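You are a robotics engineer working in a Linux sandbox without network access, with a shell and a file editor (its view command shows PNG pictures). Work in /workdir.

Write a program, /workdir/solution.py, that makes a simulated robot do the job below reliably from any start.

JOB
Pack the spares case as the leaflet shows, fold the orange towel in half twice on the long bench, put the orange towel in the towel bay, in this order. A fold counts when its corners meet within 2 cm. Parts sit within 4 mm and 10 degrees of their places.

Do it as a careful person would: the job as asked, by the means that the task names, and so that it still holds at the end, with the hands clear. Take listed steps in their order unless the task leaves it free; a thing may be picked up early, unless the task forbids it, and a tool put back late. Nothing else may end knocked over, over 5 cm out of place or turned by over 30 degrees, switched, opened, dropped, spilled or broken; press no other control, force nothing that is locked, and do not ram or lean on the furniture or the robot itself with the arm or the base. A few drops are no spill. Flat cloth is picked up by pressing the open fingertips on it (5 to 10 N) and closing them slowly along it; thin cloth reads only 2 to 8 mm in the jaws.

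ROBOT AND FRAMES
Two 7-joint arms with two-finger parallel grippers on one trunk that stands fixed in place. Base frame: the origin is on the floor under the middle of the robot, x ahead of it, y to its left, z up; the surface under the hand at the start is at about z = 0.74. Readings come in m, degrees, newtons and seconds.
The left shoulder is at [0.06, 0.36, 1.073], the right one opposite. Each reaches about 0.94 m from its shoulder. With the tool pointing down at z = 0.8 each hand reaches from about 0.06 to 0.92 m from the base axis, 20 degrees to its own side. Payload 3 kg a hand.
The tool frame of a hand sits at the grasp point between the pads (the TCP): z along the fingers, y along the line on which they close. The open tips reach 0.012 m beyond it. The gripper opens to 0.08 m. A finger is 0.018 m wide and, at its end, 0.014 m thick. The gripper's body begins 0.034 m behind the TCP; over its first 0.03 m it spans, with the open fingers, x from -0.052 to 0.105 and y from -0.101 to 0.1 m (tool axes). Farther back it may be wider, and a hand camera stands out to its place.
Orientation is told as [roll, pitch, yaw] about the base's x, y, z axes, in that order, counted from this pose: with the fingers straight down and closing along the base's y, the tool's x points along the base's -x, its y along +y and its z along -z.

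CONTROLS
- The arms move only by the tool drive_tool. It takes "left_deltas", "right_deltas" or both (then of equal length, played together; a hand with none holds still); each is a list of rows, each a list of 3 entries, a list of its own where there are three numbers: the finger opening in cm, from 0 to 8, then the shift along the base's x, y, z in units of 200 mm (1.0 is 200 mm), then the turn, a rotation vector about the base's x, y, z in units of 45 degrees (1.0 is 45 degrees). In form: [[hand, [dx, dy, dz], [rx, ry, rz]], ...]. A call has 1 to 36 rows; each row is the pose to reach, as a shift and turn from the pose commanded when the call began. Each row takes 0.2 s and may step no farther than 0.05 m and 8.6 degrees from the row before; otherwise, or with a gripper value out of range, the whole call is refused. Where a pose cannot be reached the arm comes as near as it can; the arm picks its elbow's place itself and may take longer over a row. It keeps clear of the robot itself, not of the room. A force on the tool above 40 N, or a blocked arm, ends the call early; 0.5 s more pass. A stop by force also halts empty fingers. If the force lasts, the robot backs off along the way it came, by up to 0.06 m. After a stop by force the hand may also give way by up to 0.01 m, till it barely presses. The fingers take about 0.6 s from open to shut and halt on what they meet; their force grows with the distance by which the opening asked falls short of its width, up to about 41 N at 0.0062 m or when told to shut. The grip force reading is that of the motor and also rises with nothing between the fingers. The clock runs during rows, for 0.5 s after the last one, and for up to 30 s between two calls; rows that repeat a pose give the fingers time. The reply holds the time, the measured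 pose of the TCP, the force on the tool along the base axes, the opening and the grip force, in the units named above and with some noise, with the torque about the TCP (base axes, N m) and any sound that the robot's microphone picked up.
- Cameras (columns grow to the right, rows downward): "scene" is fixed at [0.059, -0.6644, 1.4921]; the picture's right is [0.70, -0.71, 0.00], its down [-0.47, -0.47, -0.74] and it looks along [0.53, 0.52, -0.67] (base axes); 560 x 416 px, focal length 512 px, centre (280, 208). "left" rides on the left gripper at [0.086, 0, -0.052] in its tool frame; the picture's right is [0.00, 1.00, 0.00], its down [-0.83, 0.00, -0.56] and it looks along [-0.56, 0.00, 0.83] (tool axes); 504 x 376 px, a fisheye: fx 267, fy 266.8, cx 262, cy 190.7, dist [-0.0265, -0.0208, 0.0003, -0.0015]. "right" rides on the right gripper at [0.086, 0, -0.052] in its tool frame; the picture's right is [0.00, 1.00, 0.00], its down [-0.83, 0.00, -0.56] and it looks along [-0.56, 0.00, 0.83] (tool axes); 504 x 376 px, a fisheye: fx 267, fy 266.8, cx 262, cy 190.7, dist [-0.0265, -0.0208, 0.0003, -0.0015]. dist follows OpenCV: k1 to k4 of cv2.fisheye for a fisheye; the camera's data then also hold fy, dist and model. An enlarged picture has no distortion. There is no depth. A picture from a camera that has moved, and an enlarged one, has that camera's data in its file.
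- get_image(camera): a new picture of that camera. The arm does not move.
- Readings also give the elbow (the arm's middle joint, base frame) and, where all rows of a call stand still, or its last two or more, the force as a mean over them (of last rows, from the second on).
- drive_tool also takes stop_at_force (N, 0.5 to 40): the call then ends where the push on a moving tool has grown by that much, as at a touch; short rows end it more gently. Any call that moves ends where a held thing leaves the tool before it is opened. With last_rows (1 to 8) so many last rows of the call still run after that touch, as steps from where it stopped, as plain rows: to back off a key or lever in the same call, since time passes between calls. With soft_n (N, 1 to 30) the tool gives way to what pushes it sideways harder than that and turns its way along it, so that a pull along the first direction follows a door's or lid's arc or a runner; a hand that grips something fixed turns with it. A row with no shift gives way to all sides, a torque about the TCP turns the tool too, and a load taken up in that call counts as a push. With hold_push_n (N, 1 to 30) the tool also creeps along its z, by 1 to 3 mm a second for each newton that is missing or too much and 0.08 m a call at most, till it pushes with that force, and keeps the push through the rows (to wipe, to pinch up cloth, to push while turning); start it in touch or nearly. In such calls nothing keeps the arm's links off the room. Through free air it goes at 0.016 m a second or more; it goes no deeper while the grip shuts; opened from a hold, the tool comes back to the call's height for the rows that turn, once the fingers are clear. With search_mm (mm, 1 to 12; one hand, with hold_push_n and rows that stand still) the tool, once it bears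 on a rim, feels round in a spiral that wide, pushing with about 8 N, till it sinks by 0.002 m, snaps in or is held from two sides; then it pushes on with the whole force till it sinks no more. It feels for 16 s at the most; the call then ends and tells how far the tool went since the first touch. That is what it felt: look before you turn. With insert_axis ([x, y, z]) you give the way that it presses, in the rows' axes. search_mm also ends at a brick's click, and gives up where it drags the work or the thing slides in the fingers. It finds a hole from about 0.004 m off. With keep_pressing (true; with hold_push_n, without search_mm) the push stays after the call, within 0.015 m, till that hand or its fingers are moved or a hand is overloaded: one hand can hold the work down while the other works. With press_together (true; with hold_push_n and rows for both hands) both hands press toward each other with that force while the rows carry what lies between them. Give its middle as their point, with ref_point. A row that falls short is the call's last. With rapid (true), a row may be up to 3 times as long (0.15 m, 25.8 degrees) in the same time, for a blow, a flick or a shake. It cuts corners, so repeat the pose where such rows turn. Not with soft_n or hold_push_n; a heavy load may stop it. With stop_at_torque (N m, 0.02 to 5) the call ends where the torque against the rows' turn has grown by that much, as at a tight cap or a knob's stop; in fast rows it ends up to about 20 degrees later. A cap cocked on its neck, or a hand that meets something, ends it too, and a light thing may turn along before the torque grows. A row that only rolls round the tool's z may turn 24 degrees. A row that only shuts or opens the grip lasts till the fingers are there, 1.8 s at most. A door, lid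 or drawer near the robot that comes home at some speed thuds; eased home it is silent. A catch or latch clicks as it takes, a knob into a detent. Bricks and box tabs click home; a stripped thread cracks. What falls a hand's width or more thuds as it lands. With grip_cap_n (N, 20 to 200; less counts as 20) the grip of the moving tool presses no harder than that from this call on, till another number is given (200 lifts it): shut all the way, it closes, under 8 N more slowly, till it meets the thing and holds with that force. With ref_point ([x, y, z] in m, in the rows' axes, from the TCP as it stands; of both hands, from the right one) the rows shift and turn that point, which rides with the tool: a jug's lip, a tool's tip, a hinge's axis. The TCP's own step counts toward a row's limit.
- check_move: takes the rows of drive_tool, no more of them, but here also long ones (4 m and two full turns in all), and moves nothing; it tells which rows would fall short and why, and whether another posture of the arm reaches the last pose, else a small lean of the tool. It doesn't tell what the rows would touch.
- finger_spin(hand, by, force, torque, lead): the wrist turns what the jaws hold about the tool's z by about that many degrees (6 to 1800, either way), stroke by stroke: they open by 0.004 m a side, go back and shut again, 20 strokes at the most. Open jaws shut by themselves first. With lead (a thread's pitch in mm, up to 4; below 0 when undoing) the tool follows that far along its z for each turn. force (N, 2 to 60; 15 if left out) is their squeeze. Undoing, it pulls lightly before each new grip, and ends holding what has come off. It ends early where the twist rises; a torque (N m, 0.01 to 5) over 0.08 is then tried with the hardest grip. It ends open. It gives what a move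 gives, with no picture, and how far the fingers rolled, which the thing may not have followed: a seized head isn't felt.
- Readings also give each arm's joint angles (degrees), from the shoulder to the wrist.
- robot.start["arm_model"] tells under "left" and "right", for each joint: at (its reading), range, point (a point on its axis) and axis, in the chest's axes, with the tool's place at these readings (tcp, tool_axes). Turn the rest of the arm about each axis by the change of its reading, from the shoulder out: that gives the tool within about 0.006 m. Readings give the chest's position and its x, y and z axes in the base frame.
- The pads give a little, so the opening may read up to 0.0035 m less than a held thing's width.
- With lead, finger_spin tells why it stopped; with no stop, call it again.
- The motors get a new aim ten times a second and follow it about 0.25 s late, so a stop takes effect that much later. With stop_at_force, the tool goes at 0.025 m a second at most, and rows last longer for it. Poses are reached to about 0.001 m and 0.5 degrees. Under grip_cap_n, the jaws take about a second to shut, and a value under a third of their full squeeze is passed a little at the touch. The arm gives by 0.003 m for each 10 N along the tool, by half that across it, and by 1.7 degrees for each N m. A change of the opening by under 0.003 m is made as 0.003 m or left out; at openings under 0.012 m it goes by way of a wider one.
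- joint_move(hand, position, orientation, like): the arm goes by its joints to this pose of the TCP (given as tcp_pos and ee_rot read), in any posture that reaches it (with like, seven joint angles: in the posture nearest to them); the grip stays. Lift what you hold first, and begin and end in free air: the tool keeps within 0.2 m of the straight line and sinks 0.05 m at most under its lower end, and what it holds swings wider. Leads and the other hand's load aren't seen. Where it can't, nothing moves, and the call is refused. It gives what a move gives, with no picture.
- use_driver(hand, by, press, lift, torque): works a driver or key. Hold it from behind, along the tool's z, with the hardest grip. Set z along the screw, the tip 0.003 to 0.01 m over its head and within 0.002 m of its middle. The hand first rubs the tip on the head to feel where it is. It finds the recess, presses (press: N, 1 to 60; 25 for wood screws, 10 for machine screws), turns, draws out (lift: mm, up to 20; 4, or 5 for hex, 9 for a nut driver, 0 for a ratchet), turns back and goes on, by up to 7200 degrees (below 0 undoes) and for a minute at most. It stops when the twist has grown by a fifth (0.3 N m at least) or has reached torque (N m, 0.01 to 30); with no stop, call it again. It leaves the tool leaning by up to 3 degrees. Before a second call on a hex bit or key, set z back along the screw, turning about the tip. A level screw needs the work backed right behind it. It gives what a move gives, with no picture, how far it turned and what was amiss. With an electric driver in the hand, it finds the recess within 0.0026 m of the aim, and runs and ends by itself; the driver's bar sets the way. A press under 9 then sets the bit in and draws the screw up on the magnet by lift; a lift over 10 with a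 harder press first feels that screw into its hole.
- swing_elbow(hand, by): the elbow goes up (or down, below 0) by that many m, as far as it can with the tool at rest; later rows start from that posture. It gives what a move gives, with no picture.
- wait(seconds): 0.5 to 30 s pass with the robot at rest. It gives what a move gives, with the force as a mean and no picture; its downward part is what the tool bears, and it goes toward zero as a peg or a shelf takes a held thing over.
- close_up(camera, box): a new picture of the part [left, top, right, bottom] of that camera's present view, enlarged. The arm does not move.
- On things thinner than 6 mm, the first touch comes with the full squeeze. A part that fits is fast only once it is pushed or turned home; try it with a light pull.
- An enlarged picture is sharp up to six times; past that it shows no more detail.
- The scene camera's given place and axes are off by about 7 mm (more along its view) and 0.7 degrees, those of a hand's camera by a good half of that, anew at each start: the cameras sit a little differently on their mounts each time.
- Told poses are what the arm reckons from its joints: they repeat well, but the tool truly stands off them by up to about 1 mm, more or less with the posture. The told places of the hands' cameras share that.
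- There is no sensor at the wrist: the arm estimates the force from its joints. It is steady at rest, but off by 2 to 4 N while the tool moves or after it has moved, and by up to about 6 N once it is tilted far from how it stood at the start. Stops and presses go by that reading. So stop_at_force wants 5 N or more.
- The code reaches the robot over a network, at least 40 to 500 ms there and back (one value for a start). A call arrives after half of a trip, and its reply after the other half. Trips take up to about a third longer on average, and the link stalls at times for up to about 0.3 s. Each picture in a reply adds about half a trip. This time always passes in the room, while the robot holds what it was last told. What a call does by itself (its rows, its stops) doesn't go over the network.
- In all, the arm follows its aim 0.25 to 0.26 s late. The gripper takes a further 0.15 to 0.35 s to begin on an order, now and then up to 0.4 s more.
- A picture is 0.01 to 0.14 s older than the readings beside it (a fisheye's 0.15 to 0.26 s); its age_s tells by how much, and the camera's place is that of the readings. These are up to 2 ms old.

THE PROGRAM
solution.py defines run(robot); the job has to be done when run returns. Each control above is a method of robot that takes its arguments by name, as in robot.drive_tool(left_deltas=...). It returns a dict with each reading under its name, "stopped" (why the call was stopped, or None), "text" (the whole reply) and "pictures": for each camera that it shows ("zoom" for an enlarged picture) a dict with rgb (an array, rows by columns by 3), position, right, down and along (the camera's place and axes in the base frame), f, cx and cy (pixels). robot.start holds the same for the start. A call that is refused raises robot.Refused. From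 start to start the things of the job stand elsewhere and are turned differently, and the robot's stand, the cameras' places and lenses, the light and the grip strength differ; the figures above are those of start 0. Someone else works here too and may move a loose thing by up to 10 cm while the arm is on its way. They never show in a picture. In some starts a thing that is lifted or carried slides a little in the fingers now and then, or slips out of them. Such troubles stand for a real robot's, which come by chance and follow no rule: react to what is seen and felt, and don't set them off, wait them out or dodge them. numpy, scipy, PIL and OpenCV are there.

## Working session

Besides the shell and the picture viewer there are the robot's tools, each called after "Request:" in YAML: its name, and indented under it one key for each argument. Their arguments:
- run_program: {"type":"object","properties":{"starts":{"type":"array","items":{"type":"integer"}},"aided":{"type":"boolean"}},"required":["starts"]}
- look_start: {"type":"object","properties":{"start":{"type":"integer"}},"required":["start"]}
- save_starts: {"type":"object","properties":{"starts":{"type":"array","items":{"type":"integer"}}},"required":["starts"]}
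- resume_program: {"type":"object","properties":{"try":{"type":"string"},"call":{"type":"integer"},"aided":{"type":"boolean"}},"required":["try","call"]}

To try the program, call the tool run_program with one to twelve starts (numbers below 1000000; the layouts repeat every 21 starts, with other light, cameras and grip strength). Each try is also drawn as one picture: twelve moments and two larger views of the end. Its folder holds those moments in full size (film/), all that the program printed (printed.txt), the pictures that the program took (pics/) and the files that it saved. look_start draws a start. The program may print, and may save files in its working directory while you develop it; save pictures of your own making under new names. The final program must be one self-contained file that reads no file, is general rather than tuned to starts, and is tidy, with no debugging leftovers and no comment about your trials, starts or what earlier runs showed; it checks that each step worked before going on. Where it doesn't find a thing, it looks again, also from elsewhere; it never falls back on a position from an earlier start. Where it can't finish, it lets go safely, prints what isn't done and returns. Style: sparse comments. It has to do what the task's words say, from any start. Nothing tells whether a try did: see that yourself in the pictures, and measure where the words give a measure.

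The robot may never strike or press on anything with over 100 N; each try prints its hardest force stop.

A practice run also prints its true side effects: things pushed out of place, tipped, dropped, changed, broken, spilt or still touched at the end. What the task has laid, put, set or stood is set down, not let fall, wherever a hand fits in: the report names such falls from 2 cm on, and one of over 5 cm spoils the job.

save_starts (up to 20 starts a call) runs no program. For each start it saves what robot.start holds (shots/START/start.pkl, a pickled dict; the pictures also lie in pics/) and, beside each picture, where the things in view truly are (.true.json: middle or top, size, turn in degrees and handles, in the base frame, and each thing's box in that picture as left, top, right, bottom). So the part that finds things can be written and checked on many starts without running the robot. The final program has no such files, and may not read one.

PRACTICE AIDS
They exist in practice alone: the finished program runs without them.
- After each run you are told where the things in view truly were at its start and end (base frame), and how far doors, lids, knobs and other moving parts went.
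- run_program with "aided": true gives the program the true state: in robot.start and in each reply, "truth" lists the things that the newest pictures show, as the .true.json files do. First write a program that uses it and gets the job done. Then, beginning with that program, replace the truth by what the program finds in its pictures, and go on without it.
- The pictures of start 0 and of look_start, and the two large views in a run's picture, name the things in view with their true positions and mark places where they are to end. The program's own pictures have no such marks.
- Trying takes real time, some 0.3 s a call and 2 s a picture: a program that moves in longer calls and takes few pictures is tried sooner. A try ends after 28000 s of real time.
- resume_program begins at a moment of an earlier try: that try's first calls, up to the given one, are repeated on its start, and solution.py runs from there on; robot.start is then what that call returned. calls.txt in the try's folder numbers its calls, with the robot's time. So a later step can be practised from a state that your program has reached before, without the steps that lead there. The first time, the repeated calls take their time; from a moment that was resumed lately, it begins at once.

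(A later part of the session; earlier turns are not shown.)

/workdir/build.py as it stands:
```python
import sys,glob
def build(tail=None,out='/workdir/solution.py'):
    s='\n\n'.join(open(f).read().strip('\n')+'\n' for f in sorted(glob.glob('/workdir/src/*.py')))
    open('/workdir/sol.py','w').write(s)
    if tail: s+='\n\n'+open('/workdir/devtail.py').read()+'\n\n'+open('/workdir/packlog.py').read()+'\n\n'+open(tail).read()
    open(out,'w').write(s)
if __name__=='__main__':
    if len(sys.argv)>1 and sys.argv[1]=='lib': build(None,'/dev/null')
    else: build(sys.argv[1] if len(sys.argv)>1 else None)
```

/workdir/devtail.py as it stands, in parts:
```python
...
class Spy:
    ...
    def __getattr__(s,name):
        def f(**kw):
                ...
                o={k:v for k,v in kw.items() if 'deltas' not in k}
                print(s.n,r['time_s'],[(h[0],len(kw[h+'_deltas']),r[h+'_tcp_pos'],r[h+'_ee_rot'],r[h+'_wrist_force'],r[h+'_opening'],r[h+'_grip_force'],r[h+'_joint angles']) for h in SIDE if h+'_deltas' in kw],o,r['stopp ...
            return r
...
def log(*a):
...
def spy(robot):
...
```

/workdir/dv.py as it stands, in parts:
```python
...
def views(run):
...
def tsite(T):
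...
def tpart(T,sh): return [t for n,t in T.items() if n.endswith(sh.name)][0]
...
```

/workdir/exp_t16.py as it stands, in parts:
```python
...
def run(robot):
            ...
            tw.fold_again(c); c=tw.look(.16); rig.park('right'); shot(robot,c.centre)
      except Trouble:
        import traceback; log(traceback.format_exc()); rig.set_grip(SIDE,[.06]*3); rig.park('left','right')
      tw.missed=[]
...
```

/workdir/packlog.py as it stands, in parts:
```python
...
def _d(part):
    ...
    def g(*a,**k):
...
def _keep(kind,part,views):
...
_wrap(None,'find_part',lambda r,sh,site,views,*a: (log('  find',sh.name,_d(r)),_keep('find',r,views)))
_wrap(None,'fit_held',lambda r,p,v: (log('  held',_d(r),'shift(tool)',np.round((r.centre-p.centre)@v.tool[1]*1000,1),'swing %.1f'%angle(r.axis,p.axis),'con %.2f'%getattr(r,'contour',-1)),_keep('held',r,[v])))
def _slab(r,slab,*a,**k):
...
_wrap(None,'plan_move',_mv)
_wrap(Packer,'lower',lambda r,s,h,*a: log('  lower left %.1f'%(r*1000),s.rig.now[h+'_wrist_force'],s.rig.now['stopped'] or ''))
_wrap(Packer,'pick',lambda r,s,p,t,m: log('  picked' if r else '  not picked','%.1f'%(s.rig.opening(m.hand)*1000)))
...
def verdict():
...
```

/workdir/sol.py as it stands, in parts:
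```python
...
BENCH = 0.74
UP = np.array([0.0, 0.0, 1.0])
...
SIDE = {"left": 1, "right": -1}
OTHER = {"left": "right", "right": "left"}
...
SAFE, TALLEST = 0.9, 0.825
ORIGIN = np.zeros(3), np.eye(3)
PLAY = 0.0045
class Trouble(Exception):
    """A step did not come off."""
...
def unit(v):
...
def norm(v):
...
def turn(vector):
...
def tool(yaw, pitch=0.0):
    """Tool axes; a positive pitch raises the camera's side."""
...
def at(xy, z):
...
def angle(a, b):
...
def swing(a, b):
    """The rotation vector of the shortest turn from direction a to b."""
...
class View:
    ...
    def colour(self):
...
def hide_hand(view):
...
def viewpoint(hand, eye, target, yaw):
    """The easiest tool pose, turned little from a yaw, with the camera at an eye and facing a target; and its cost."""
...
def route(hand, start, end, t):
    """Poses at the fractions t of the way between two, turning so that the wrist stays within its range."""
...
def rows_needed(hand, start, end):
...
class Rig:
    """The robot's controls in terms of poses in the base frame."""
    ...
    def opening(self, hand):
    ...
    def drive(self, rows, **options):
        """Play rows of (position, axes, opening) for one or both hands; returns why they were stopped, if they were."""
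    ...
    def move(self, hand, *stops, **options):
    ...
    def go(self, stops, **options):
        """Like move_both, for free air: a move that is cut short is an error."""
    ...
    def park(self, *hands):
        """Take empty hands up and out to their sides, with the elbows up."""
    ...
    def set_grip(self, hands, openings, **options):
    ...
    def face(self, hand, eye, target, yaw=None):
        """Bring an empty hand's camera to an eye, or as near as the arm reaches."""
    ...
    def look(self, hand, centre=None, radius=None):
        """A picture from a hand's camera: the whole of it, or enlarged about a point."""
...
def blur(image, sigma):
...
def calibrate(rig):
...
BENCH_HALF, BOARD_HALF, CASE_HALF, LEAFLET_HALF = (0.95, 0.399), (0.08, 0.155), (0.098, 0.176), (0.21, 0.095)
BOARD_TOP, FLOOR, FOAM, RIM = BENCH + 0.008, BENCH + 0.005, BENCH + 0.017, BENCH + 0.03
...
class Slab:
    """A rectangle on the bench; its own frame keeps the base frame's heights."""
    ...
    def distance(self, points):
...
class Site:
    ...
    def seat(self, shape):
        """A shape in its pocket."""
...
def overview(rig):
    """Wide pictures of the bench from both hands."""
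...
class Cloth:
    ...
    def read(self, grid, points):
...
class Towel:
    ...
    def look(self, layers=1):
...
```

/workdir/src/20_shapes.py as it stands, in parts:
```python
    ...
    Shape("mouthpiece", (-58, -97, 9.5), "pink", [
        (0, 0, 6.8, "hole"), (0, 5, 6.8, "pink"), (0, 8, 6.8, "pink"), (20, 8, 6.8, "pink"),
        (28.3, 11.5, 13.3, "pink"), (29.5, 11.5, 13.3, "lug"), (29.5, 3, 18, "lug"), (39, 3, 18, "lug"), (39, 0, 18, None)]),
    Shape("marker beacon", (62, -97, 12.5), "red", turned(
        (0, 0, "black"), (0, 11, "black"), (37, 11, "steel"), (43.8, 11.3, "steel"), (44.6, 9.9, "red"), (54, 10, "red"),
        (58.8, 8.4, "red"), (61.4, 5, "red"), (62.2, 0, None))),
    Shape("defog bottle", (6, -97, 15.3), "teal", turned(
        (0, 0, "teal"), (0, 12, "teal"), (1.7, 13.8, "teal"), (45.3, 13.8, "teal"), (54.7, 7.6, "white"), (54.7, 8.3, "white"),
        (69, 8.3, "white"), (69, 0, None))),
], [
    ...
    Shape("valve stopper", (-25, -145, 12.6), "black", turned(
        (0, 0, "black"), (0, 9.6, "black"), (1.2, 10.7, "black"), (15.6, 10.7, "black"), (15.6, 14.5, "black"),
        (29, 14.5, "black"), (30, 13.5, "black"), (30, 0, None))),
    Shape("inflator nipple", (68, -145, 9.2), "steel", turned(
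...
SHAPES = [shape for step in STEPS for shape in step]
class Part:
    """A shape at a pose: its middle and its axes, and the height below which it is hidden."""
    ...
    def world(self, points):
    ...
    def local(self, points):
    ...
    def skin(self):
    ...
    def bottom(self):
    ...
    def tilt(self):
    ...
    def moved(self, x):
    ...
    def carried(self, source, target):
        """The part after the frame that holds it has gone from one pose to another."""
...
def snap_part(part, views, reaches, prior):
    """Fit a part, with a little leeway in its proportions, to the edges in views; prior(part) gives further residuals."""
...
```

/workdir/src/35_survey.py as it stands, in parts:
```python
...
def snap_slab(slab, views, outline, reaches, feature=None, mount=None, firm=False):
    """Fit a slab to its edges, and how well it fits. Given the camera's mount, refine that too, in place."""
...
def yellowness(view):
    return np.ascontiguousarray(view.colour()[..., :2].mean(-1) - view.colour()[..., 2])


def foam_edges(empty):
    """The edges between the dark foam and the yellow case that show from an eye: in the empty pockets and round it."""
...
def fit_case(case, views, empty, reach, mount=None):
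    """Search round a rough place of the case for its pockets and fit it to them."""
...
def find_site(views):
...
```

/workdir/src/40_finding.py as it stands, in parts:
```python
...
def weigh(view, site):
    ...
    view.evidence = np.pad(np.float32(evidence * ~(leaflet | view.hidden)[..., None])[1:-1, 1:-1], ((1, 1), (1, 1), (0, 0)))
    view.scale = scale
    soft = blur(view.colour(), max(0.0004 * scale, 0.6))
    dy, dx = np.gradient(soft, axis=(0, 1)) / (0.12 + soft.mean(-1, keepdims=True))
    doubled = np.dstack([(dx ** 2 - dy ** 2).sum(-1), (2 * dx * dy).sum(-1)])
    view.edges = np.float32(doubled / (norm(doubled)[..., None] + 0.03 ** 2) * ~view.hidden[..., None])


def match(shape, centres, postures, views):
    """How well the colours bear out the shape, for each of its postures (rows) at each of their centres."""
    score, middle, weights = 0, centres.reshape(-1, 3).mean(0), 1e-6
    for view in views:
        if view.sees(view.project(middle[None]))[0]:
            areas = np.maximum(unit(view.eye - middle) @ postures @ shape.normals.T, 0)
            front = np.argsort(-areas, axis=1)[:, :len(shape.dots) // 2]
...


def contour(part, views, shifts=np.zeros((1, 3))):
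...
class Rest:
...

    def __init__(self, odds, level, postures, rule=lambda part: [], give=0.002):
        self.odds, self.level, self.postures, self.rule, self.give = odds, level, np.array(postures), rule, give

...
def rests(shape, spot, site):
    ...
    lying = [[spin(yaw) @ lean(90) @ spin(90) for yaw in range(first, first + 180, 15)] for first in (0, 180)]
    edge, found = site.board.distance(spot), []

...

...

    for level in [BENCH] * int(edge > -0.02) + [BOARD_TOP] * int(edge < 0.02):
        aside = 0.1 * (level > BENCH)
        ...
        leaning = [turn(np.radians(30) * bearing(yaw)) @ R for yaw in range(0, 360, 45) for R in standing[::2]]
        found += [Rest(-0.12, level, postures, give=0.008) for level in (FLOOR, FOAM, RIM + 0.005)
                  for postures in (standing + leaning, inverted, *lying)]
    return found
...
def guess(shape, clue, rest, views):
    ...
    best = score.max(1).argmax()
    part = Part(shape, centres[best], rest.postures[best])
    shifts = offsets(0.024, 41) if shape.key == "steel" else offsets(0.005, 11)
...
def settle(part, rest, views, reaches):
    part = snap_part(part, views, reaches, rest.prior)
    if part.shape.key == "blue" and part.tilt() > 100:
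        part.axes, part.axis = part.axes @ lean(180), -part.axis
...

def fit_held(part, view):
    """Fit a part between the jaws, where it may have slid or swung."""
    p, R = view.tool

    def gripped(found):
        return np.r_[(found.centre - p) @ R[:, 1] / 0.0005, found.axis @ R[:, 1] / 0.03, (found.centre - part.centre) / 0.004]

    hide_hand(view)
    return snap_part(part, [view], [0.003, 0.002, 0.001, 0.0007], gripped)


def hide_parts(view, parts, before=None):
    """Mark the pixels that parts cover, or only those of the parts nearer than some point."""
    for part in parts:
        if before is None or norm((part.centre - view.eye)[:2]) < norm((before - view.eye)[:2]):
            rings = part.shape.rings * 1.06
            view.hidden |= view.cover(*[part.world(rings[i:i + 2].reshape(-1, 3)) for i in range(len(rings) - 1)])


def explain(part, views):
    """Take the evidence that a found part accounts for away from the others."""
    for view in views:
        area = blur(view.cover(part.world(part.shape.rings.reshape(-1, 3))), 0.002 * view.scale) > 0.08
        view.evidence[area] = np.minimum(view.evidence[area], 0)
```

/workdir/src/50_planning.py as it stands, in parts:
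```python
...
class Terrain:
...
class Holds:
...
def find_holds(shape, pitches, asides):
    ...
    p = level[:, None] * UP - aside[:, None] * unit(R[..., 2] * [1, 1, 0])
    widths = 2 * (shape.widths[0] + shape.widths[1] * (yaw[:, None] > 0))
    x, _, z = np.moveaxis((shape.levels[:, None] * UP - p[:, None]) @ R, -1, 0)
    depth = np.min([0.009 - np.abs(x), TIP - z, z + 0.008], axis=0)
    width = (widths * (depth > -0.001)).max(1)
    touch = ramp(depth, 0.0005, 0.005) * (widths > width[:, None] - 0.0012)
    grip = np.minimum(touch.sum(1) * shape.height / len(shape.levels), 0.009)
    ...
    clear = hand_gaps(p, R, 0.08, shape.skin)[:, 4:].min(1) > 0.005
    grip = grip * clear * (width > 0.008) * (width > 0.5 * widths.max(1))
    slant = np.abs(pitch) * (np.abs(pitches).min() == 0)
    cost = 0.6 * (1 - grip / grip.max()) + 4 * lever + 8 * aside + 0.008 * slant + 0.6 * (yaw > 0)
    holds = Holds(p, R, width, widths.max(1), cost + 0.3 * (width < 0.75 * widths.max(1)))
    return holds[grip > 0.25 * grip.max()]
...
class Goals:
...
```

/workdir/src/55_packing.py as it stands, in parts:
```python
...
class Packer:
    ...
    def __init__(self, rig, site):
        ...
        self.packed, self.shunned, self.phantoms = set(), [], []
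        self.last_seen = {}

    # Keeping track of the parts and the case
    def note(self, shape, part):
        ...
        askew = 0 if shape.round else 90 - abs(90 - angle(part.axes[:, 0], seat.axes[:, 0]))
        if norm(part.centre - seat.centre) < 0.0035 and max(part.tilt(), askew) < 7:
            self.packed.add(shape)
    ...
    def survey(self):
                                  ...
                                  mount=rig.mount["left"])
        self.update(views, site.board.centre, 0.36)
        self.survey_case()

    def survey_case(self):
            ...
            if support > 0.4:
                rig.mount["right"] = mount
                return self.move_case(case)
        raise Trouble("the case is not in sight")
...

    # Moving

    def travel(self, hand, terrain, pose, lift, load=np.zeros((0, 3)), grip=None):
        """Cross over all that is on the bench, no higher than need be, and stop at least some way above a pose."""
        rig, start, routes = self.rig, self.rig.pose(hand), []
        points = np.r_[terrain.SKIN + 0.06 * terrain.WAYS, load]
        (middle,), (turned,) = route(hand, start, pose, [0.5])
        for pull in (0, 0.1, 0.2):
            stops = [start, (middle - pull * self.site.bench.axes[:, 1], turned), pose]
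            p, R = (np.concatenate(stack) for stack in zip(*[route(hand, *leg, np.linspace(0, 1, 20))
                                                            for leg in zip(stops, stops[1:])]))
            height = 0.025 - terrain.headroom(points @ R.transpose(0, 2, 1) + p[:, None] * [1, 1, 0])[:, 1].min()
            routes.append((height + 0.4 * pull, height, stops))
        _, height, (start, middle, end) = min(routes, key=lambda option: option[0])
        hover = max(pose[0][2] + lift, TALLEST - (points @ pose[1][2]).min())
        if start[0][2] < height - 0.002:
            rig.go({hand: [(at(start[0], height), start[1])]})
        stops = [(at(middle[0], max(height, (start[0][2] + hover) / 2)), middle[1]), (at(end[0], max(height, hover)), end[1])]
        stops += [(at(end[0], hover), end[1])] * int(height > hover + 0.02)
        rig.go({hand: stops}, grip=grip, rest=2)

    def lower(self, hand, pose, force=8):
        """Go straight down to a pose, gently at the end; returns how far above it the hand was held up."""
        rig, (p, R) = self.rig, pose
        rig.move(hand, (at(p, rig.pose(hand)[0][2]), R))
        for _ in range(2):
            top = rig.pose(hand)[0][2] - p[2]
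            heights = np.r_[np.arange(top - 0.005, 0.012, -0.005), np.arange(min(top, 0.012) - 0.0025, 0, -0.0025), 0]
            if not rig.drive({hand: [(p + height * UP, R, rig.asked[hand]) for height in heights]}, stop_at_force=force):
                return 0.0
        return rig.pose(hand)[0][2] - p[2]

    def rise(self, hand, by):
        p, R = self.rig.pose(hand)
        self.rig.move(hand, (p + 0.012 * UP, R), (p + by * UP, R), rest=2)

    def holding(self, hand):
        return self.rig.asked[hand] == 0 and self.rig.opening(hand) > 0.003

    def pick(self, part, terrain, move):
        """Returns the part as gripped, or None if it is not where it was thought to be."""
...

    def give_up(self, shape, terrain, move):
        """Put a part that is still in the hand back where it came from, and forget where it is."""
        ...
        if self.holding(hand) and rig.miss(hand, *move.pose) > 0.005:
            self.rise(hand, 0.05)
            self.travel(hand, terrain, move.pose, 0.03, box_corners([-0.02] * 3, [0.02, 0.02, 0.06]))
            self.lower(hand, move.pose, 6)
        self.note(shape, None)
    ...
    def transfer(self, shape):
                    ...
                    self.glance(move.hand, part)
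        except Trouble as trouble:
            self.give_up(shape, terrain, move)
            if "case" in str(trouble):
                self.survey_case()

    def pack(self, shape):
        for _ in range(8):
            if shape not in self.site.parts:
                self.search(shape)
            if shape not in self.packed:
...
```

```bash
cd /workdir && python3 - <<'E'
def sub(f,a,b):
    s=open(f).read(); assert s.count(a)==1,(f,a,s.count(a)); open(f,'w').write(s.replace(a,b))
def cut(f,a,b,new):
    s=open(f).read(); i=s.index(a); j=s.index(b,i) if b else len(s); open(f,'w').write(s[:i]+new+s[j:])
f='src/20_shapes.py'
sub(f,'(0, 11, "black"), (37, 11, "steel"), (43.8, 11.3, "steel"), (44.6, 9.9, "red")','(0, 10.9, "black"), (36.7, 10.9, "steel"), (43.8, 11.5, "steel"), (45, 9.9, "red")')
sub(f,'(54.7, 7.6, "white"), (54.7, 8.3, "white"),\n        (69','(54.7, 8.2, "white"),\n        (69')
sub(f,'''(1.2, 10.7, "black"), (15.6, 10.7, "black"), (15.6, 14.5, "black"),
        (29, 14.5, "black"), (30, 13.5, "black")''','''(1.5, 10.9, "black"), (15.8, 10.9, "black"), (15.8, 14.6, "black"),
        (29.2, 14.6, "black"), (30, 13.6, "black")''')
sub(f,'(0, 8, 6.8, "pink"), (20, 8, 6.8, "pink")','(0, 8.2, 6.8, "pink"), (20, 8.2, 6.8, "pink")')
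f='src/40_finding.py'
cut(f,'    view.scale = scale\n','def match(','''    view.scale = scale
    trace_edges(view, scale)


def trace_edges(view, scale):
    """Give a view its edges, as vectors at twice their angle."""
    soft = blur(view.colour(), max(0.0004 * scale, 0.6))
    dy, dx = np.gradient(soft, axis=(0, 1)) / (0.12 + soft.mean(-1, keepdims=True))
    doubled = np.dstack([(dx ** 2 - dy ** 2).sum(-1), (2 * dx * dy).sum(-1)])
    view.edges = np.float32(doubled / (norm(doubled)[..., None] + min(0.03, 75 / scale) ** 2) * ~view.hidden[..., None])


''')
sub(f,'''rule=lambda part: [], give=0.002):
        self.odds, self.level, self.postures, self.rule, self.give = odds, level, np.array(postures), rule, give''','''rule=lambda part: [], give=0.0012, sunk=0.0):
        self.odds, self.level, self.postures = odds, level, np.array(postures)
        self.rule, self.give, self.sunk = rule, give, sunk''')
sub(f,'''    for level in [BENCH] * int(edge > -0.02)''','''    def seated(part):
        return np.r_[part.axis[:2] / 0.01, (part.centre - seat.centre)[:2] / 0.002]

    if norm((spot - seat.centre)[:2]) < shape.radius + 0.01:
        found.append(Rest(0.05, FLOOR, [seat.axes], seated, sunk=FOAM + 0.001))
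    for level in [BENCH] * int(edge > -0.02)''')
sub(f,'edge, found = site.board.distance(spot), []','edge, seat, found = site.board.distance(spot), site.seat(shape), []')
sub(f,'''    for level in [BENCH] * int(edge > -0.02) +''','''    for level in [BENCH] * int(edge > -0.02 and site.case.distance(spot) > -0.005) +''')
sub(f,'''        found += [Rest(-0.12, level, postures, give=0.008) for level in (FLOOR, FOAM, RIM + 0.005)
''','''        foam = site.case.distance(spot) < 0 and site.case.local(spot)[1] < -0.01
        found += [Rest(-0.15, level, postures, give=0.008, sunk=FOAM * foam) for level in (FLOOR, FOAM, RIM + 0.005)
''')
sub(f,'part = Part(shape, centres[best], rest.postures[best])','part = Part(shape, centres[best], rest.postures[best], rest.sunk)')
sub(f,'''    part = snap_part(part, views, reaches, rest.prior)
''','''    part = snap_part(Part(part.shape, part.centre, part.axes, rest.sunk), views, reaches, rest.prior)
''')
cut(f,'def fit_held(','def hide_parts(','''def fit_held(part, view):
    """Fit a part between the jaws, where it may have slid or swung; None if it is not there."""
    p, R = view.tool
    trace_edges(view, view.focal[0] / norm(part.centre - view.eye))
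    level = np.cross(R[:, 1], UP)
    shifts = np.array([x * level - z * UP for x in np.arange(-0.008, 0.0081, 0.001) for z in np.arange(-0.004, 0.02, 0.0008)])
    options = []
    for degrees in range(-40, 41, 8):
        swung = part.carried((p, R), (p, turn(np.radians(degrees) * R[:, 1]) @ R))
        score = contour(swung, [view], shifts) - 0.003 * abs(degrees) - 5 * norm(shifts) - 10 * np.abs(shifts @ level)
        options.append((score.max(), swung.moved(np.r_[shifts[score.argmax()], 0, 0, 0])))

    def refine(start, give):
        def gripped(found):
            shift = found.centre - start.centre
            return np.r_[(found.centre - p) @ R[:, 1] / 0.0005, shift @ level / 0.0005 / give, shift[2] / 0.003,
                         (found.axis - start.axis) / 0.012 / give]

        found = snap_part(start, [view], [0.002, 0.0015, 0.001, 0.0007], gripped)
        found.contour = contour(found, [view])[0]
        return found

    stayed, slid = refine(part, 1), refine(max(options, key=lambda option: option[0])[1], 5)
    found = slid if slid.contour > stayed.contour + 0.1 else stayed
    return found if found.contour > 0.25 else None


''')
sub('src/35_survey.py','''    return np.ascontiguousarray(view.colour()[..., :2].mean(-1) - view.colour()[..., 2])''','''    warm = view.colour()[..., :2].mean(-1)
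    return 0.5 * (warm - view.colour()[..., 2]) / (warm + 0.2)''')
sub('src/50_planning.py','''    widths = 2 * (shape.widths[0] + shape.widths[1] * (yaw[:, None] > 0))
''','''    widths = 2 * (shape.widths[0] + shape.widths[1] * (yaw[:, None] > 0))
    girth = widths.max(1)
    if not shape.round:  # The mouthpiece's flange gives way down to its tube.
        widths[:] = widths[:, :1]
''')
sub('src/50_planning.py','''    width = (widths * (depth''','''    width = (widths * (depth''')
sub('src/50_planning.py','''(width > 0.5 * widths.max(1))''','''(width > 0.5 * girth)''')
sub('src/50_planning.py','''0.008 * slant + 0.6 * (yaw > 0)
    holds = Holds(p, R, width, widths.max(1), cost + 0.3 * (width < 0.75 * widths.max(1)))''','''0.008 * slant + 0.3 * (yaw > 0)
    holds = Holds(p, R, width, girth, cost + 0.3 * (width < 0.75 * widths.max(1)))''')
f='src/55_packing.py'
cut(f,'    # Moving','    def give_up(','''    # Moving

    def travel(self, hand, terrain, pose, lift, load=np.zeros((0, 3)), grip=None):
        """Cross over all that is on the bench, no higher than need be, and stop at least some way above a pose."""
        rig, start, routes = self.rig, self.rig.pose(hand), []
        points = np.r_[terrain.SKIN + 0.06 * terrain.WAYS, load]
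        (middle,), (turned,) = route(hand, start, pose, [0.5])
        for pull in (0, 0.1, 0.2):
            stops = [start, (middle - pull * self.site.bench.axes[:, 1], turned), pose]
            p, R = (np.concatenate(stack) for stack in zip(*[route(hand, *leg, np.linspace(0, 1, 20))
                                                            for leg in zip(stops, stops[1:])]))
            height = 0.025 - terrain.headroom(points @ R.transpose(0, 2, 1) + p[:, None] * [1, 1, 0])[:, 1].min()
            routes.append((height + 0.4 * pull, height, stops))
        _, height, (start, middle, end) = min(routes, key=lambda option: option[0])
        hover = max(pose[0][2] + lift, TALLEST - (points @ pose[1][2]).min())
        if start[0][2] < height - 0.01:
            self.rise(hand, height - start[0][2])
            if len(load):
                self.check_grip(hand)
        stops = [(at(middle[0], max(height, (start[0][2] + hover) / 2)), middle[1]), (at(end[0], max(height, hover)), end[1])]
        stops += [(at(end[0], hover), end[1])] * int(height > hover + 0.02)
        rig.go({hand: stops}, grip=grip, rest=1)

    def lower(self, hand, pose, above=0.0, force=8):
        """Go over a pose, at least some way above it, and gently down; returns how far short the hand was held up."""
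        rig, (p, R) = self.rig, pose
        for _ in range(2):
            start = rig.pose(hand)
            top = max(start[0][2] - p[2], above)
            over = at(start[0], p[2] + top), start[1]
            count = int(rows_needed(hand, over, (p + top * UP, R))) + 1
            poses = [over, *zip(*route(hand, over, (p + top * UP, R), np.arange(1, count + 1) / count))]
            heights = np.r_[np.arange(top - 0.005, 0.008, -0.005), np.arange(min(top, 0.008) - 0.002, 0, -0.002), 0]
            poses += [(p + height * UP, R) for height in heights]
            if not rig.drive({hand: [(*stop, rig.asked[hand]) for stop in poses]}, stop_at_force=force):
                return 0.0
            above = 0.0
        return rig.pose(hand)[0][2] - p[2]

    def rise(self, hand, by):
        p, R = self.rig.pose(hand)
        self.rig.move(hand, (p + min(by, 0.012) * UP, R), (p + by * UP, R), rest=1)

    def holding(self, hand):
        return self.rig.asked[hand] == 0 and self.rig.opening(hand) > 0.003

    def check_grip(self, hand):
        if not self.holding(hand):
            raise Trouble("the part has slipped out")

    def pick(self, part, terrain, move):
        """Returns the gripped part in the tool's frame, or None if it is not where it was thought to be."""
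        rig, hand, shape = self.rig, move.hand, part.shape
        rig.park(OTHER[hand])
        self.travel(hand, terrain, move.pose, 0.06, grip=move.hold.girth[0] + 2 * PLAY)
        found = self.glance(hand, part)
        if not found or shape in self.packed or norm(found.centre - part.centre) > 0.006 or angle(found.axis, part.axis) > 12:
            return None
        change = turn(swing(part.axis, found.axis)) if shape.round else found.axes @ part.axes.T
        move.pose = found.centre + change @ (move.pose[0] - part.centre), change @ move.pose[1]
        if self.lower(hand, move.pose) > 0.003:
            raise Trouble("something is in the way")
        rig.set_grip([hand], [0, 0])
        if not move.hold.width[0] - 0.005 < rig.opening(hand) < move.hold.girth[0] + 0.004:
            raise Trouble("the part is not gripped")
        p, R = rig.pose(hand)
        square = swing(found.axis, found.axis - R[:, 1] * (found.axis @ R[:, 1]))
        return found.moved(np.r_[R[:, 1] * ((p - found.centre) @ R[:, 1]), square]).carried((p, R), ORIGIN)

    def measure(self, hand, held, into_case):
        """Look at the part in the hand and at the case below it; returns the part in the tool's frame."""
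        rig, site, shape = self.rig, self.site, held.shape
        self.check_grip(hand)
        pose = rig.pose(hand)
        part = held.carried(ORIGIN, pose)
        view = rig.look(hand, part.centre, shape.height / 2 + 0.018)
        hide_parts(view, site.parts.values(), part.centre)
        part = fit_held(part, view)
        if not part:
            raise Trouble("the part does not show in the hand")
        if into_case:
            view = rig.look(hand, at(site.seat(shape).centre, FOAM), 0.075)
            hide_parts(view, [part, *site.parts.values()])
            case, support = snap_slab(site.case, [view], foam_edges([shape for shape in SHAPES if shape not in self.packed]),
                                      [0.003, 0.002, 0.0015], yellowness, firm=True)
            self.case_known = support > 0.3
            if not self.case_known:
                raise Trouble("the case has moved")
            self.move_case(case)
        return part.carried(pose, ORIGIN)

    def aim(self, move, terrain, held):
        """The pose in which to let go of a part, given how it sits in the hand."""
        goals = pocket_goals(self.site, held.shape) if move.goals.in_case else move.goals
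        hold = Holds(held.local(np.zeros((1, 3))), held.axes.T[None], move.hold.width, move.hold.girth, 0)
        p, R = (stack[0] for stack in hold.poses(goals.centres, goals.axes))
        cost = goals.costs(move.hand, terrain, hold, lenient=True)[0]
        cost += 0.02 * angle(R[..., 0], move.goal[1][:, 0]) + 10 * norm((p - move.goal[0])[:, :2])
        if cost.min() > 2.5:
            raise Trouble("the part has slid too far in the fingers")
        return p[cost.argmin()], R[cost.argmin()]

    def place(self, held, terrain, move):
        """Carry a gripped part to its goal; returns it as let go."""
        rig, hand, into_case = self.rig, move.hand, move.goals.in_case

        def gap():
            return (FOAM if into_case else BENCH) + 0.006 - held.carried(ORIGIN, move.goal).bottom()

        self.travel(hand, terrain, move.goal, 0.03, held.skin())
        for _ in range(3):
            self.check_grip(hand)
            self.lower(hand, (move.goal[0] + gap() * UP, move.goal[1]))
            held = self.measure(hand, held, into_case)
            move.goal = self.aim(move, terrain, held)
            if self.lower(hand, move.goal, gap() - 0.002, 6) < 0.002:
                break
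        else:
            raise Trouble("the part does not go down")
        self.check_grip(hand)
        part = held.carried(ORIGIN, rig.pose(hand))
        rig.set_grip([hand], [move.hold.girth[0] + 2 * move.goals.play] * 2)
        self.rise(hand, 0.065)
        return self.site.seat(part.shape) if into_case else part

''')
sub(f,'''            self.lower(hand, move.pose, 6)''','''            self.lower(hand, move.pose, force=6)''')
sub(f,'''            self.rise(hand, 0.05)
''','')
sub(f,'''        except Trouble as trouble:
            self.give_up(shape, terrain, move)
            if "case" in str(trouble):
                self.survey_case()''','''        except Trouble:
            self.give_up(shape, terrain, move)''')
sub(f,'''            if shape not in self.site.parts:
                self.search(shape)''','''            if not self.case_known:
                self.survey_case()
            if shape not in self.site.parts:
                self.search(shape)''')
sub(f,'''        self.last_seen = {}
''','''        self.last_seen, self.case_known = {}, False
''')
sub(f,'''                rig.mount["right"] = mount
''','''                rig.mount["right"], self.case_known = mount, True
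''')
sub(f,'''        self.update(views, site.board.centre, 0.36)
        self.survey_case()
''','''        self.update(views, site.board.centre, 0.36)
''')
sub('packlog.py',"lambda r,p,v: (log('  held',_d(r),","lambda r,p,v: log('  held None') if not r else (log('  held',_d(r),")
sub('packlog.py',"lambda r,s,h,*a: log('  lower left %.1f'%(r*1000),s.rig.now[h+'_wrist_force'],s.rig.now['stopped'] or '')","lambda r,s,h,*a,**k: (r or s.rig.now['stopped']) and log('  lower left %.1f'%(r*1000),s.rig.now[h+'_wrist_force'],(s.rig.now['stopped'] or '')[:70])")
sub('devtail.py',"print(s.n,r['time_s'],","print(s.n,r['time_s'],round(time.time()-T0),")
E
python3 build.py lib
cat > tmp/e1.py <<'E'
import sys; sys.path.insert(0,'/workdir'); sys.path.insert(0,'/workdir/tmp')
from v1 import *
import time
np.set_printoptions(precision=1,suppress=True,linewidth=200)
run=sys.argv[1]; VV=views(run); V={v.n:v for v in VV}; T=VV[-1].truth
for v in VV: hide_hand(v)
site=find_site(VV[6:10]); vs=[v for v in VV[16:19]]
site.board=tsite(T).board
site.case,sup=fit_case(site.case,vs,SHAPES,.03); print('case',sup)
for k,p,ns in parts(run):
    if len(ns)!=1: continue
    v=V[ns[0]]; t=tpart(v.truth,p.shape); sh=p.shape
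    others={o:site.seat(o) for o in SHAPES if o is not sh and norm(tpart(v.truth,o)['centre']-site.seat(o).centre)<.005}
    if k=='held':
        if t['tilt']>2: continue
        q=Part(sh,t['centre'],turn(swing(p.axis,UP))@p.axes); hide_parts(v,others.values(),q.centre); t0=time.time(); f=fit_held(q,v); dt=time.time()-t0
        R=v.tool[1]; g=fit_held(q.moved(np.r_[0,0,.007,np.radians(12)*R[:,1]]),v)
        w=V.get(ns[0]+1); s=''
        if w and w.by=='measure':
            hide_parts(w,[q,*others.values()]); c,sup=snap_slab(site.case,[w],foam_edges([o for o in SHAPES if o not in others]),[.003,.002,.0015],yellowness,firm=True)
            bad=[snap_slab(Slab(site.case.centre+d,site.case.yaw,CASE_HALF),[w],foam_edges([o for o in SHAPES if o not in others]),[.003,.002,.0015],yellowness,firm=True)[1] for d in np.array([[.01,0,0],[0,.01,0],[.045,0,0],[-.045,0,0],[.01,.01,0]])]
            s='case %.2f %s bad %.2f'%(sup,(c.centre-site.case.centre)[:2]*1000,max(bad))
        print(ns[0],'held',sh.name[-7:],f and ('con %.2f tilt %.1f'%(f.contour,f.tilt()),(f.centre-q.centre)@R*1000),'| slid',g and ('%.1f'%g.tilt(),(g.centre-f.centre)@R*1000),s,'%.2fs'%dt)
    elif k=='confirm' and norm(t['centre']-site.seat(sh).centre)<.005:
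        weigh(v,site); hide_parts(v,others.values(),site.seat(sh).centre); q=site.seat(sh)
        f=settle(q,rests(sh,q.centre,site)[0],[v],[.004,.002,.0015,.001])
        print(ns[0],'SEAT',sh.name[-7:],'sc %.2f con %.2f m %.2f tilt %.1f'%(f.score,f.contour,f.match,f.tilt()),(f.centre-q.centre)*1000)
E
python3 tmp/e1.py 055
```

```text
case 0.252877
43 held e spool ('con 0.77 tilt 1.0', array([ 0.3, -0.1, -1. ])) | slid ('8.8', array([-4.6, -0.1,  0.9])) case 0.64 [-0.7  1.9] bad 0.18 0.16s
47 held e spool ('con 0.80 tilt 0.2', array([-0.3,  0.8,  0.1])) | slid ('10.1', array([-3.4, -0.1,  0.1])) case 0.58 [-1.4  1.8] bad 0.21 0.17s
53 SEAT e spool sc 1.15 con 0.79 m 0.82 tilt 0.3 [-0.9  1.6  0.2]
62 held eal pot ('con 0.72 tilt 0.2', array([-0.4, -0.1,  0.3])) | slid ('14.4', array([ 3.2, -0.4, -6. ])) case 0.64 [-1.8  1.4] bad 0.20 0.09s
66 held eal pot ('con 0.73 tilt 0.8', array([-0.5,  0.5, -0.2])) | slid ('12.1', array([ 0.5, -0.1, -5.1])) case 0.64 [-1.5  1.7] bad 0.27 0.08s
72 SEAT eal pot sc 0.90 con 0.73 m 0.33 tilt 0.2 [-1.8  1.3  0.1]
81 held ase pot ('con 0.65 tilt 0.4', array([-0.2,  0.1, -0.6])) | slid None case 0.60 [-1.6  2.1] bad 0.13 0.09s
85 held ase pot ('con 0.74 tilt 0.7', array([-2.3,  0.8,  1.1])) | slid ('5.9', array([ 5. , -0. , -5.6])) case 0.55 [-1.2  1.6] bad 0.24 0.09s
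91 SEAT ase pot sc 0.92 con 0.71 m 0.48 tilt 0.3 [-1.8  2.4  0.6]
210 held  beacon ('con 0.66 tilt 1.0', array([-0.6,  0.9, -0.7])) | slid ('7.9', array([ 3.2, -0.3, -1.6])) case 0.73 [-2.2  1.5] bad 0.27 0.09s
228 SEAT  beacon sc 0.78 con 0.62 m 0.35 tilt 0.0 [-2.8  1.8 -0.2]
237 held  bottle ('con 0.66 tilt 0.6', array([-0.3,  0.6,  0.8])) | slid ('7.1', array([ 2.5, -0.3, -0.2])) case 0.45 [-2.9  1.3] bad 0.18 0.09s
241 held  bottle ('con 0.63 tilt 0.4', array([ 0.1,  0.2, -0.2])) | slid ('3.0', array([ 1.3,  0.2, -2.6])) case 0.50 [-2.5  1.5] bad 0.13 0.10s
248 SEAT  bottle sc 0.30 con 0.09 m 0.43 tilt 0.0 [-2.3  0.6 -0.2]
250 SEAT  bottle sc 0.35 con 0.07 m 0.64 tilt 0.1 [-2.3  1.1 -0.3]
261 held  bottle ('con 0.56 tilt 0.7', array([0.3, 0.7, 0.2])) | slid ('6.9', array([ 3. , -0.3, -0.7])) case 0.59 [-2.7  1.6] bad 0.22 0.09s
267 SEAT  bottle sc 0.90 con 0.62 m 0.67 tilt 0.2 [-3.5  1.5 -0.4]
269 SEAT  bottle sc 0.90 con 0.62 m 0.68 tilt 0.2 [-3.7  1.7 -0.3]
280 held  bottle ('con 0.60 tilt 0.5', array([ 0.3,  1. , -0.2])) | slid ('8.3', array([ 0.5, -0.5, -0.2])) case 0.61 [-2.5  2. ] bad 0.23 0.10s
286 SEAT  bottle sc 0.90 con 0.64 m 0.62 tilt 0.1 [-2.7  2.6 -0.5]
296 held  insert ('con 0.75 tilt 0.0', array([-0.2,  0.2, -0.7])) | slid ('5.3', array([-4.4,  0.1,  4. ])) case 0.47 [-2.9  1.7] bad 0.30 0.10s
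300 held  insert ('con 0.70 tilt 0.1', array([-0.1, -0.1, -0.2])) | slid ('4.3', array([-2.3,  0.3,  2.1])) case 0.17 [-0.4  1.4] bad 0.15 0.09s
331 held  insert ('con 0.75 tilt 0.2', array([-0.2,  0.4, -0.3])) | slid ('3.7', array([-0.8, -0.2,  2.6])) case 0.53 [-3.   1.8] bad 0.43 0.09s
335 held  insert ('con 0.78 tilt 0.3', array([-0.1,  0.1,  0.3])) | slid ('21.5', array([ -0. ,  -0.4, -10. ])) case 0.31 [-1.6  1.5] bad 0.26 0.11s
341 SEAT  insert sc 0.51 con 0.32 m 0.35 tilt 0.0 [-0.7 -0.3 -0.1]
343 SEAT  insert sc 0.55 con 0.36 m 0.36 tilt 0.0 [-0.8 -0.2 -0.1]
406 held stopper ('con 0.61 tilt 0.2', array([-0.1,  0.2, -0.3])) | slid ('0.3', array([-0.5,  0. ,  0.3])) case 0.29 [-0.4  1.8] bad 0.40 0.10s
410 held stopper ('con 0.55 tilt 0.3', array([-0.1, -0. , -1.5])) | slid ('0.5', array([-0.1,  0. ,  0.1])) case 0.37 [-2.8  2.5] bad 0.28 0.09s
416 SEAT stopper sc 0.66 con 0.22 m 1.02 tilt 0.0 [-2.3  1.1  0.4]
418 SEAT stopper sc 0.67 con 0.21 m 1.05 tilt 0.1 [-1.8  1.1  0.4]
```

```bash
cd /workdir && python3 - <<'E'
def sub(f,a,b):
    s=open(f).read(); assert s.count(a)==1,(f,a,s.count(a)); open(f,'w').write(s.replace(a,b))
f='src/40_finding.py'
sub(f,'''    stayed, slid = refine(part, 1), refine(max(options, key=lambda option: option[0])[1], 5)
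    found = slid if slid.contour > stayed.contour + 0.1 else stayed
''','''    stayed = refine(part, 1)
    starts = [stayed] + [start for _, start in sorted(options, key=lambda option: -option[0])[:3]]
    found = max((refine(refine(start, 8), 8) for start in starts), key=lambda found: found.contour)
    if norm(stayed.skin() - part.skin()).max() < 0.0025 and stayed.contour > found.contour - 0.12:
        found = stayed
''')
sub('tmp/e1.py',"fit_case(site.case,vs,SHAPES,.03)","fit_case(site.case,vs,SHAPES,.03,[v for v in pickle_mounts(run)][16])")
sub('tmp/e1.py',"run=sys.argv[1];","""def pickle_mounts(run):
    f=open(glob.glob('/workdir/runs/'+run+'*')[0]+'/views.pkl','rb')
    for i in range(17): yield pickle.load(f)['mount']
run=sys.argv[1];""")
E
python3 build.py lib; python3 tmp/e1.py 055
```

```text
case 0.6118994
43 held e spool ('con 0.77 tilt 1.0', array([ 0.3, -0.1, -1. ])) | slid ('2.0', array([-3. , -0. ,  2.1])) case 0.57 [1.1 0.7] bad 0.29 0.32s
47 held e spool ('con 0.80 tilt 0.2', array([-0.3,  0.8,  0.1])) | slid ('1.7', array([-2.7, -0.4,  1.9])) case 0.56 [0.4 0.4] bad 0.24 0.33s
53 SEAT e spool sc 1.16 con 0.79 m 0.82 tilt 0.3 [0.9 0.4 0.2]
62 held eal pot ('con 0.72 tilt 0.2', array([-0.4, -0.1,  0.3])) | slid ('0.7', array([-0.7,  0.1,  0.3])) case 0.64 [-0.  0.] bad 0.22 0.21s
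66 held eal pot ('con 0.73 tilt 0.8', array([-0.5,  0.5, -0.2])) | slid ('0.9', array([-1.1, -0.2,  0.6])) case 0.64 [0.2 0.2] bad 0.29 0.22s
72 SEAT eal pot sc 0.90 con 0.73 m 0.31 tilt 0.1 [ 0.1 -0.   0.1]
81 held ase pot ('con 0.65 tilt 0.4', array([-0.2,  0.1, -0.6])) | slid ('0.9', array([-2.1, -0. ,  1.2])) case 0.59 [0.2 0.6] bad 0.20 0.25s
85 held ase pot ('con 0.74 tilt 1.8', array([-2.5,  0.7,  1.3])) | slid ('1.3', array([-0.1, -0.1, -0.1])) case 0.56 [0.5 0. ] bad 0.25 0.25s
91 SEAT ase pot sc 0.94 con 0.71 m 0.48 tilt 0.3 [-0.1  0.8  0.7]
210 held  beacon ('con 0.66 tilt 1.0', array([-0.6,  0.9, -0.7])) | slid ('7.5', array([-2. , -0.2, -1.1])) case 0.73 [-0.3  0.2] bad 0.23 0.28s
228 SEAT  beacon sc 0.81 con 0.62 m 0.35 tilt 0.1 [-1.   0.4 -0. ]
237 held  bottle ('con 0.66 tilt 0.6', array([-0.3,  0.6,  0.8])) | slid ('0.5', array([-0.9,  0. ,  0.5])) case 0.54 [-1.  -0.1] bad 0.19 0.24s
241 held  bottle ('con 0.63 tilt 0.4', array([ 0.1,  0.2, -0.2])) | slid ('0.2', array([ 0.5, -0. , -0.3])) case 0.59 [-0.7  0.3] bad 0.18 0.20s
248 SEAT  bottle sc 0.87 con 0.65 m 0.49 tilt 0.1 [-2.7 -0.6  0.9]
250 SEAT  bottle sc 0.92 con 0.61 m 0.68 tilt 0.0 [-2.1  0.6 -0.4]
261 held  bottle ('con 0.56 tilt 0.7', array([0.3, 0.7, 0.2])) | slid ('5.1', array([ 2.4, -0.2, -0.4])) case 0.60 [-0.9  0.3] bad 0.22 0.21s
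267 SEAT  bottle sc 0.94 con 0.63 m 0.66 tilt 0.1 [-1.6  0.1 -0.3]
269 SEAT  bottle sc 0.95 con 0.66 m 0.66 tilt 0.2 [-2.6 -0.6  0.6]
280 held  bottle ('con 0.60 tilt 0.5', array([ 0.3,  1. , -0.2])) | slid ('1.0', array([ 0.6, -0. , -0.3])) case 0.59 [-0.7  0.7] bad 0.23 0.24s
286 SEAT  bottle sc 0.95 con 0.66 m 0.63 tilt 0.1 [-1.3  1.  -0.2]
296 held  insert ('con 0.75 tilt 0.0', array([-0.2,  0.2, -0.7])) | slid ('6.0', array([-4.7,  0. ,  4.1])) case 0.48 [-1.1  0.3] bad 0.27 0.24s
300 held  insert ('con 0.74 tilt 0.1', array([-0.1, -0.1, -0.2])) | slid ('5.5', array([-4.8,  0.1,  3.9])) case 0.36 [-0.7  0.2] bad 0.18 0.24s
331 held  insert ('con 0.75 tilt 0.2', array([-0.2,  0.4, -0.3])) | slid ('6.0', array([-0.1,  0. , -0.2])) case 0.55 [-1.1  0.4] bad 0.35 0.23s
335 held  insert ('con 0.78 tilt 0.3', array([-0.1,  0.1,  0.3])) | slid ('6.0', array([-2.9, -0.3,  3. ])) case 0.51 [-1.2  0.1] bad 0.26 0.25s
341 SEAT  insert sc 0.79 con 0.57 m 0.41 tilt 0.0 [-0.2 -0.3 -0.1]
343 SEAT  insert sc 0.78 con 0.56 m 0.42 tilt 0.0 [-0.2 -0.2 -0.1]
406 held stopper ('con 0.61 tilt 0.2', array([-0.1,  0.2, -0.3])) | slid ('0.5', array([-0.1,  0. ,  0.1])) case 0.46 [-1.5  0.4] bad 0.45 0.23s
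410 held stopper ('con 0.55 tilt 0.3', array([-0.1, -0. , -1.5])) | slid ('0.7', array([-0.6, -0. ,  0.3])) case 0.38 [-1.1  1. ] bad 0.29 0.22s
416 SEAT stopper sc 0.88 con 0.44 m 1.02 tilt 0.1 [-1.9 -0.1  0.6]
418 SEAT stopper sc 0.92 con 0.46 m 1.05 tilt 0.1 [-1.7  0.3  0.3]
```

```bash
cd /workdir && python3 - <<'E'
def sub(f,a,b):
    s=open(f).read(); assert s.count(a)==1,(f,a,s.count(a)); open(f,'w').write(s.replace(a,b))
def cut(f,a,b,new):
    s=open(f).read(); i=s.index(a); j=s.index(b,i) if b else len(s); open(f,'w').write(s[:i]+new+s[j:])
f='src/40_finding.py'
cut(f,'    def refine(start, give):','    if norm(stayed','''    def refine(start, give):
        def gripped(found):
            shift = found.world(part.local(p)) - p
            return np.r_[(found.centre - p) @ R[:, 1] / 0.0005, found.axis @ R[:, 1] / 0.015, shift @ level / 0.0004 / give ** 0.25,
                         shift[2] / 0.002 / give, (found.axis - part.axis) / 0.012 / give]

        found = snap_part(start, [view], [0.003, 0.002, 0.0015, 0.001, 0.0007], gripped)
        found.contour = contour(found, [view])[0]
        return found

    stayed = refine(part, 1)
    starts = [stayed] + [start for _, start in sorted(options, key=lambda option: -option[0])[:2]]
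    found = max((refine(start, 16) for start in starts), key=lambda found: found.contour)
''')
sub(f,'np.arange(-0.008, 0.0081, 0.001)','np.arange(-0.006, 0.0061, 0.001)')
sub(f,'- 10 * np.abs(shifts @ level)','- 25 * np.abs(shifts @ level)')
sub('src/55_packing.py','norm(part.centre - seat.centre) < 0.0035 and','norm(part.centre - seat.centre) < 0.005 and')
sub('tmp/e1.py',"q.moved(np.r_[0,0,.007,np.radians(12)*R[:,1]])","q.carried(v.tool,(v.tool[0]+.007*UP,turn(np.radians(12)*R[:,1])@R))")
E
python3 build.py lib; python3 tmp/e1.py 055 | grep held | cut -c1-130
cat > exp_p2.py <<'E'
def run(robot):
    robot=spy(robot); rig=Rig(robot); calibrate(rig)
    site=find_site(overview(rig)); packer=Packer(rig,site); packer.survey()
    try:
        for sh in SHAPES:
            part=site.parts.get(sh)
            if part and part.tilt()>60 and sh.key in ('brass','purple'):
                for sign in (1,-1):
                    end=part.centre+sign*part.axis*sh.height/2; eye=end+.25*unit(sign*part.axis+1.1*UP)
                    hand=min(SIDE,key=lambda h: viewpoint(h,eye,end,0)[1]); rig.park(OTHER[hand]); rig.face(hand,eye,end)
                    v=rig.look(hand,part.centre,.04); _keep('end',part,[v]); log('END VIEW',sh.name,sign,hand)
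            if not part or part.tilt()>60 or sh.key in ('pink','steel','purple'): packer.pack(sh)
        rig.park(*SIDE)
    finally:
        verdict(); log('real',time.time()-T0)
E
python3 build.py exp_p2.py
```

```text
43 held e spool ('con 0.79 tilt 1.5', array([-0. , -0.1, -0.6])) | slid ('0.6', array([ 2.3, -0. , -1.9])) case 0.57 [1.1 0.7] bad
47 held e spool ('con 0.80 tilt 0.2', array([-0.9,  0.8,  0.5])) | slid ('0.4', array([ 1.2,  0. , -0.8])) case 0.56 [0.4 0.4] bad
62 held eal pot ('con 0.72 tilt 0.1', array([-0.2, -0. ,  0.3])) | slid ('11.8', array([ 2.7, -0.4, -6.8])) case 0.64 [-0.  0.] ba
66 held eal pot ('con 0.73 tilt 0.7', array([-0.5,  0.5, -0.2])) | slid ('15.8', array([ 3.5, -0.6, -5.4])) case 0.64 [0.2 0.2] ba
81 held ase pot ('con 0.74 tilt 1.1', array([-1.3,  0.1, -0.1])) | slid ('3.5', array([ 2.1, -0. , -3. ])) case 0.59 [0.2 0.6] bad
85 held ase pot ('con 0.74 tilt 1.2', array([-1.4,  0.8,  0.8])) | slid ('4.3', array([ 2.2, -0. , -3.2])) case 0.56 [0.5 0. ] bad
210 held  beacon ('con 0.62 tilt 2.2', array([-0.5,  0.9, -0.7])) | slid ('2.8', array([ 0.7, -0. , -0.4])) case 0.73 [-0.3  0.2] 
237 held  bottle ('con 0.64 tilt 0.6', array([-0.2,  0.6,  0.7])) | slid ('1.5', array([ 1. , -0. , -0.7])) case 0.54 [-1.  -0.1] 
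241 held  bottle ('con 0.62 tilt 0.4', array([ 0.1,  0.2, -0.2])) | slid ('0.2', array([ 0.7,  0. , -0.4])) case 0.59 [-0.7  0.3] 
261 held  bottle ('con 0.55 tilt 0.7', array([0.2, 0.8, 0.2])) | slid ('0.6', array([ 1.1, -0. , -0.7])) case 0.60 [-0.9  0.3] bad
280 held  bottle ('con 0.59 tilt 0.1', array([0.1, 1. , 0.1])) | slid ('0.9', array([ 0.9, -0. , -0.6])) case 0.59 [-0.7  0.7] bad
296 held  insert ('con 0.75 tilt 0.5', array([-0.4,  0.2, -0.7])) | slid ('3.3', array([ 2. , -0. , -0.4])) case 0.48 [-1.1  0.3] 
300 held  insert ('con 0.74 tilt 0.2', array([-0.1, -0.2, -0.2])) | slid ('3.0', array([ 1.8, -0.1, -0.5])) case 0.36 [-0.7  0.2] 
331 held  insert ('con 0.75 tilt 0.4', array([-0.5,  0.4, -0.1])) | slid ('0.3', array([ 1.4, -0. , -0.7])) case 0.55 [-1.1  0.4] 
335 held  insert ('con 0.78 tilt 0.3', array([-0.1,  0.1,  0.3])) | slid ('3.6', array([ 1.9, -0. , -0.4])) case 0.51 [-1.2  0.1] 
406 held stopper ('con 0.60 tilt 0.2', array([-0.1,  0.2, -0.3])) | slid ('0.3', array([ 0.7,  0. , -0.4])) case 0.46 [-1.5  0.4] 
410 held stopper ('con 0.55 tilt 0.4', array([-0. ,  0. , -1.5])) | slid ('0.8', array([ 0.7, -0. , -0.4])) case 0.38 [-1.1  1. ] 
```

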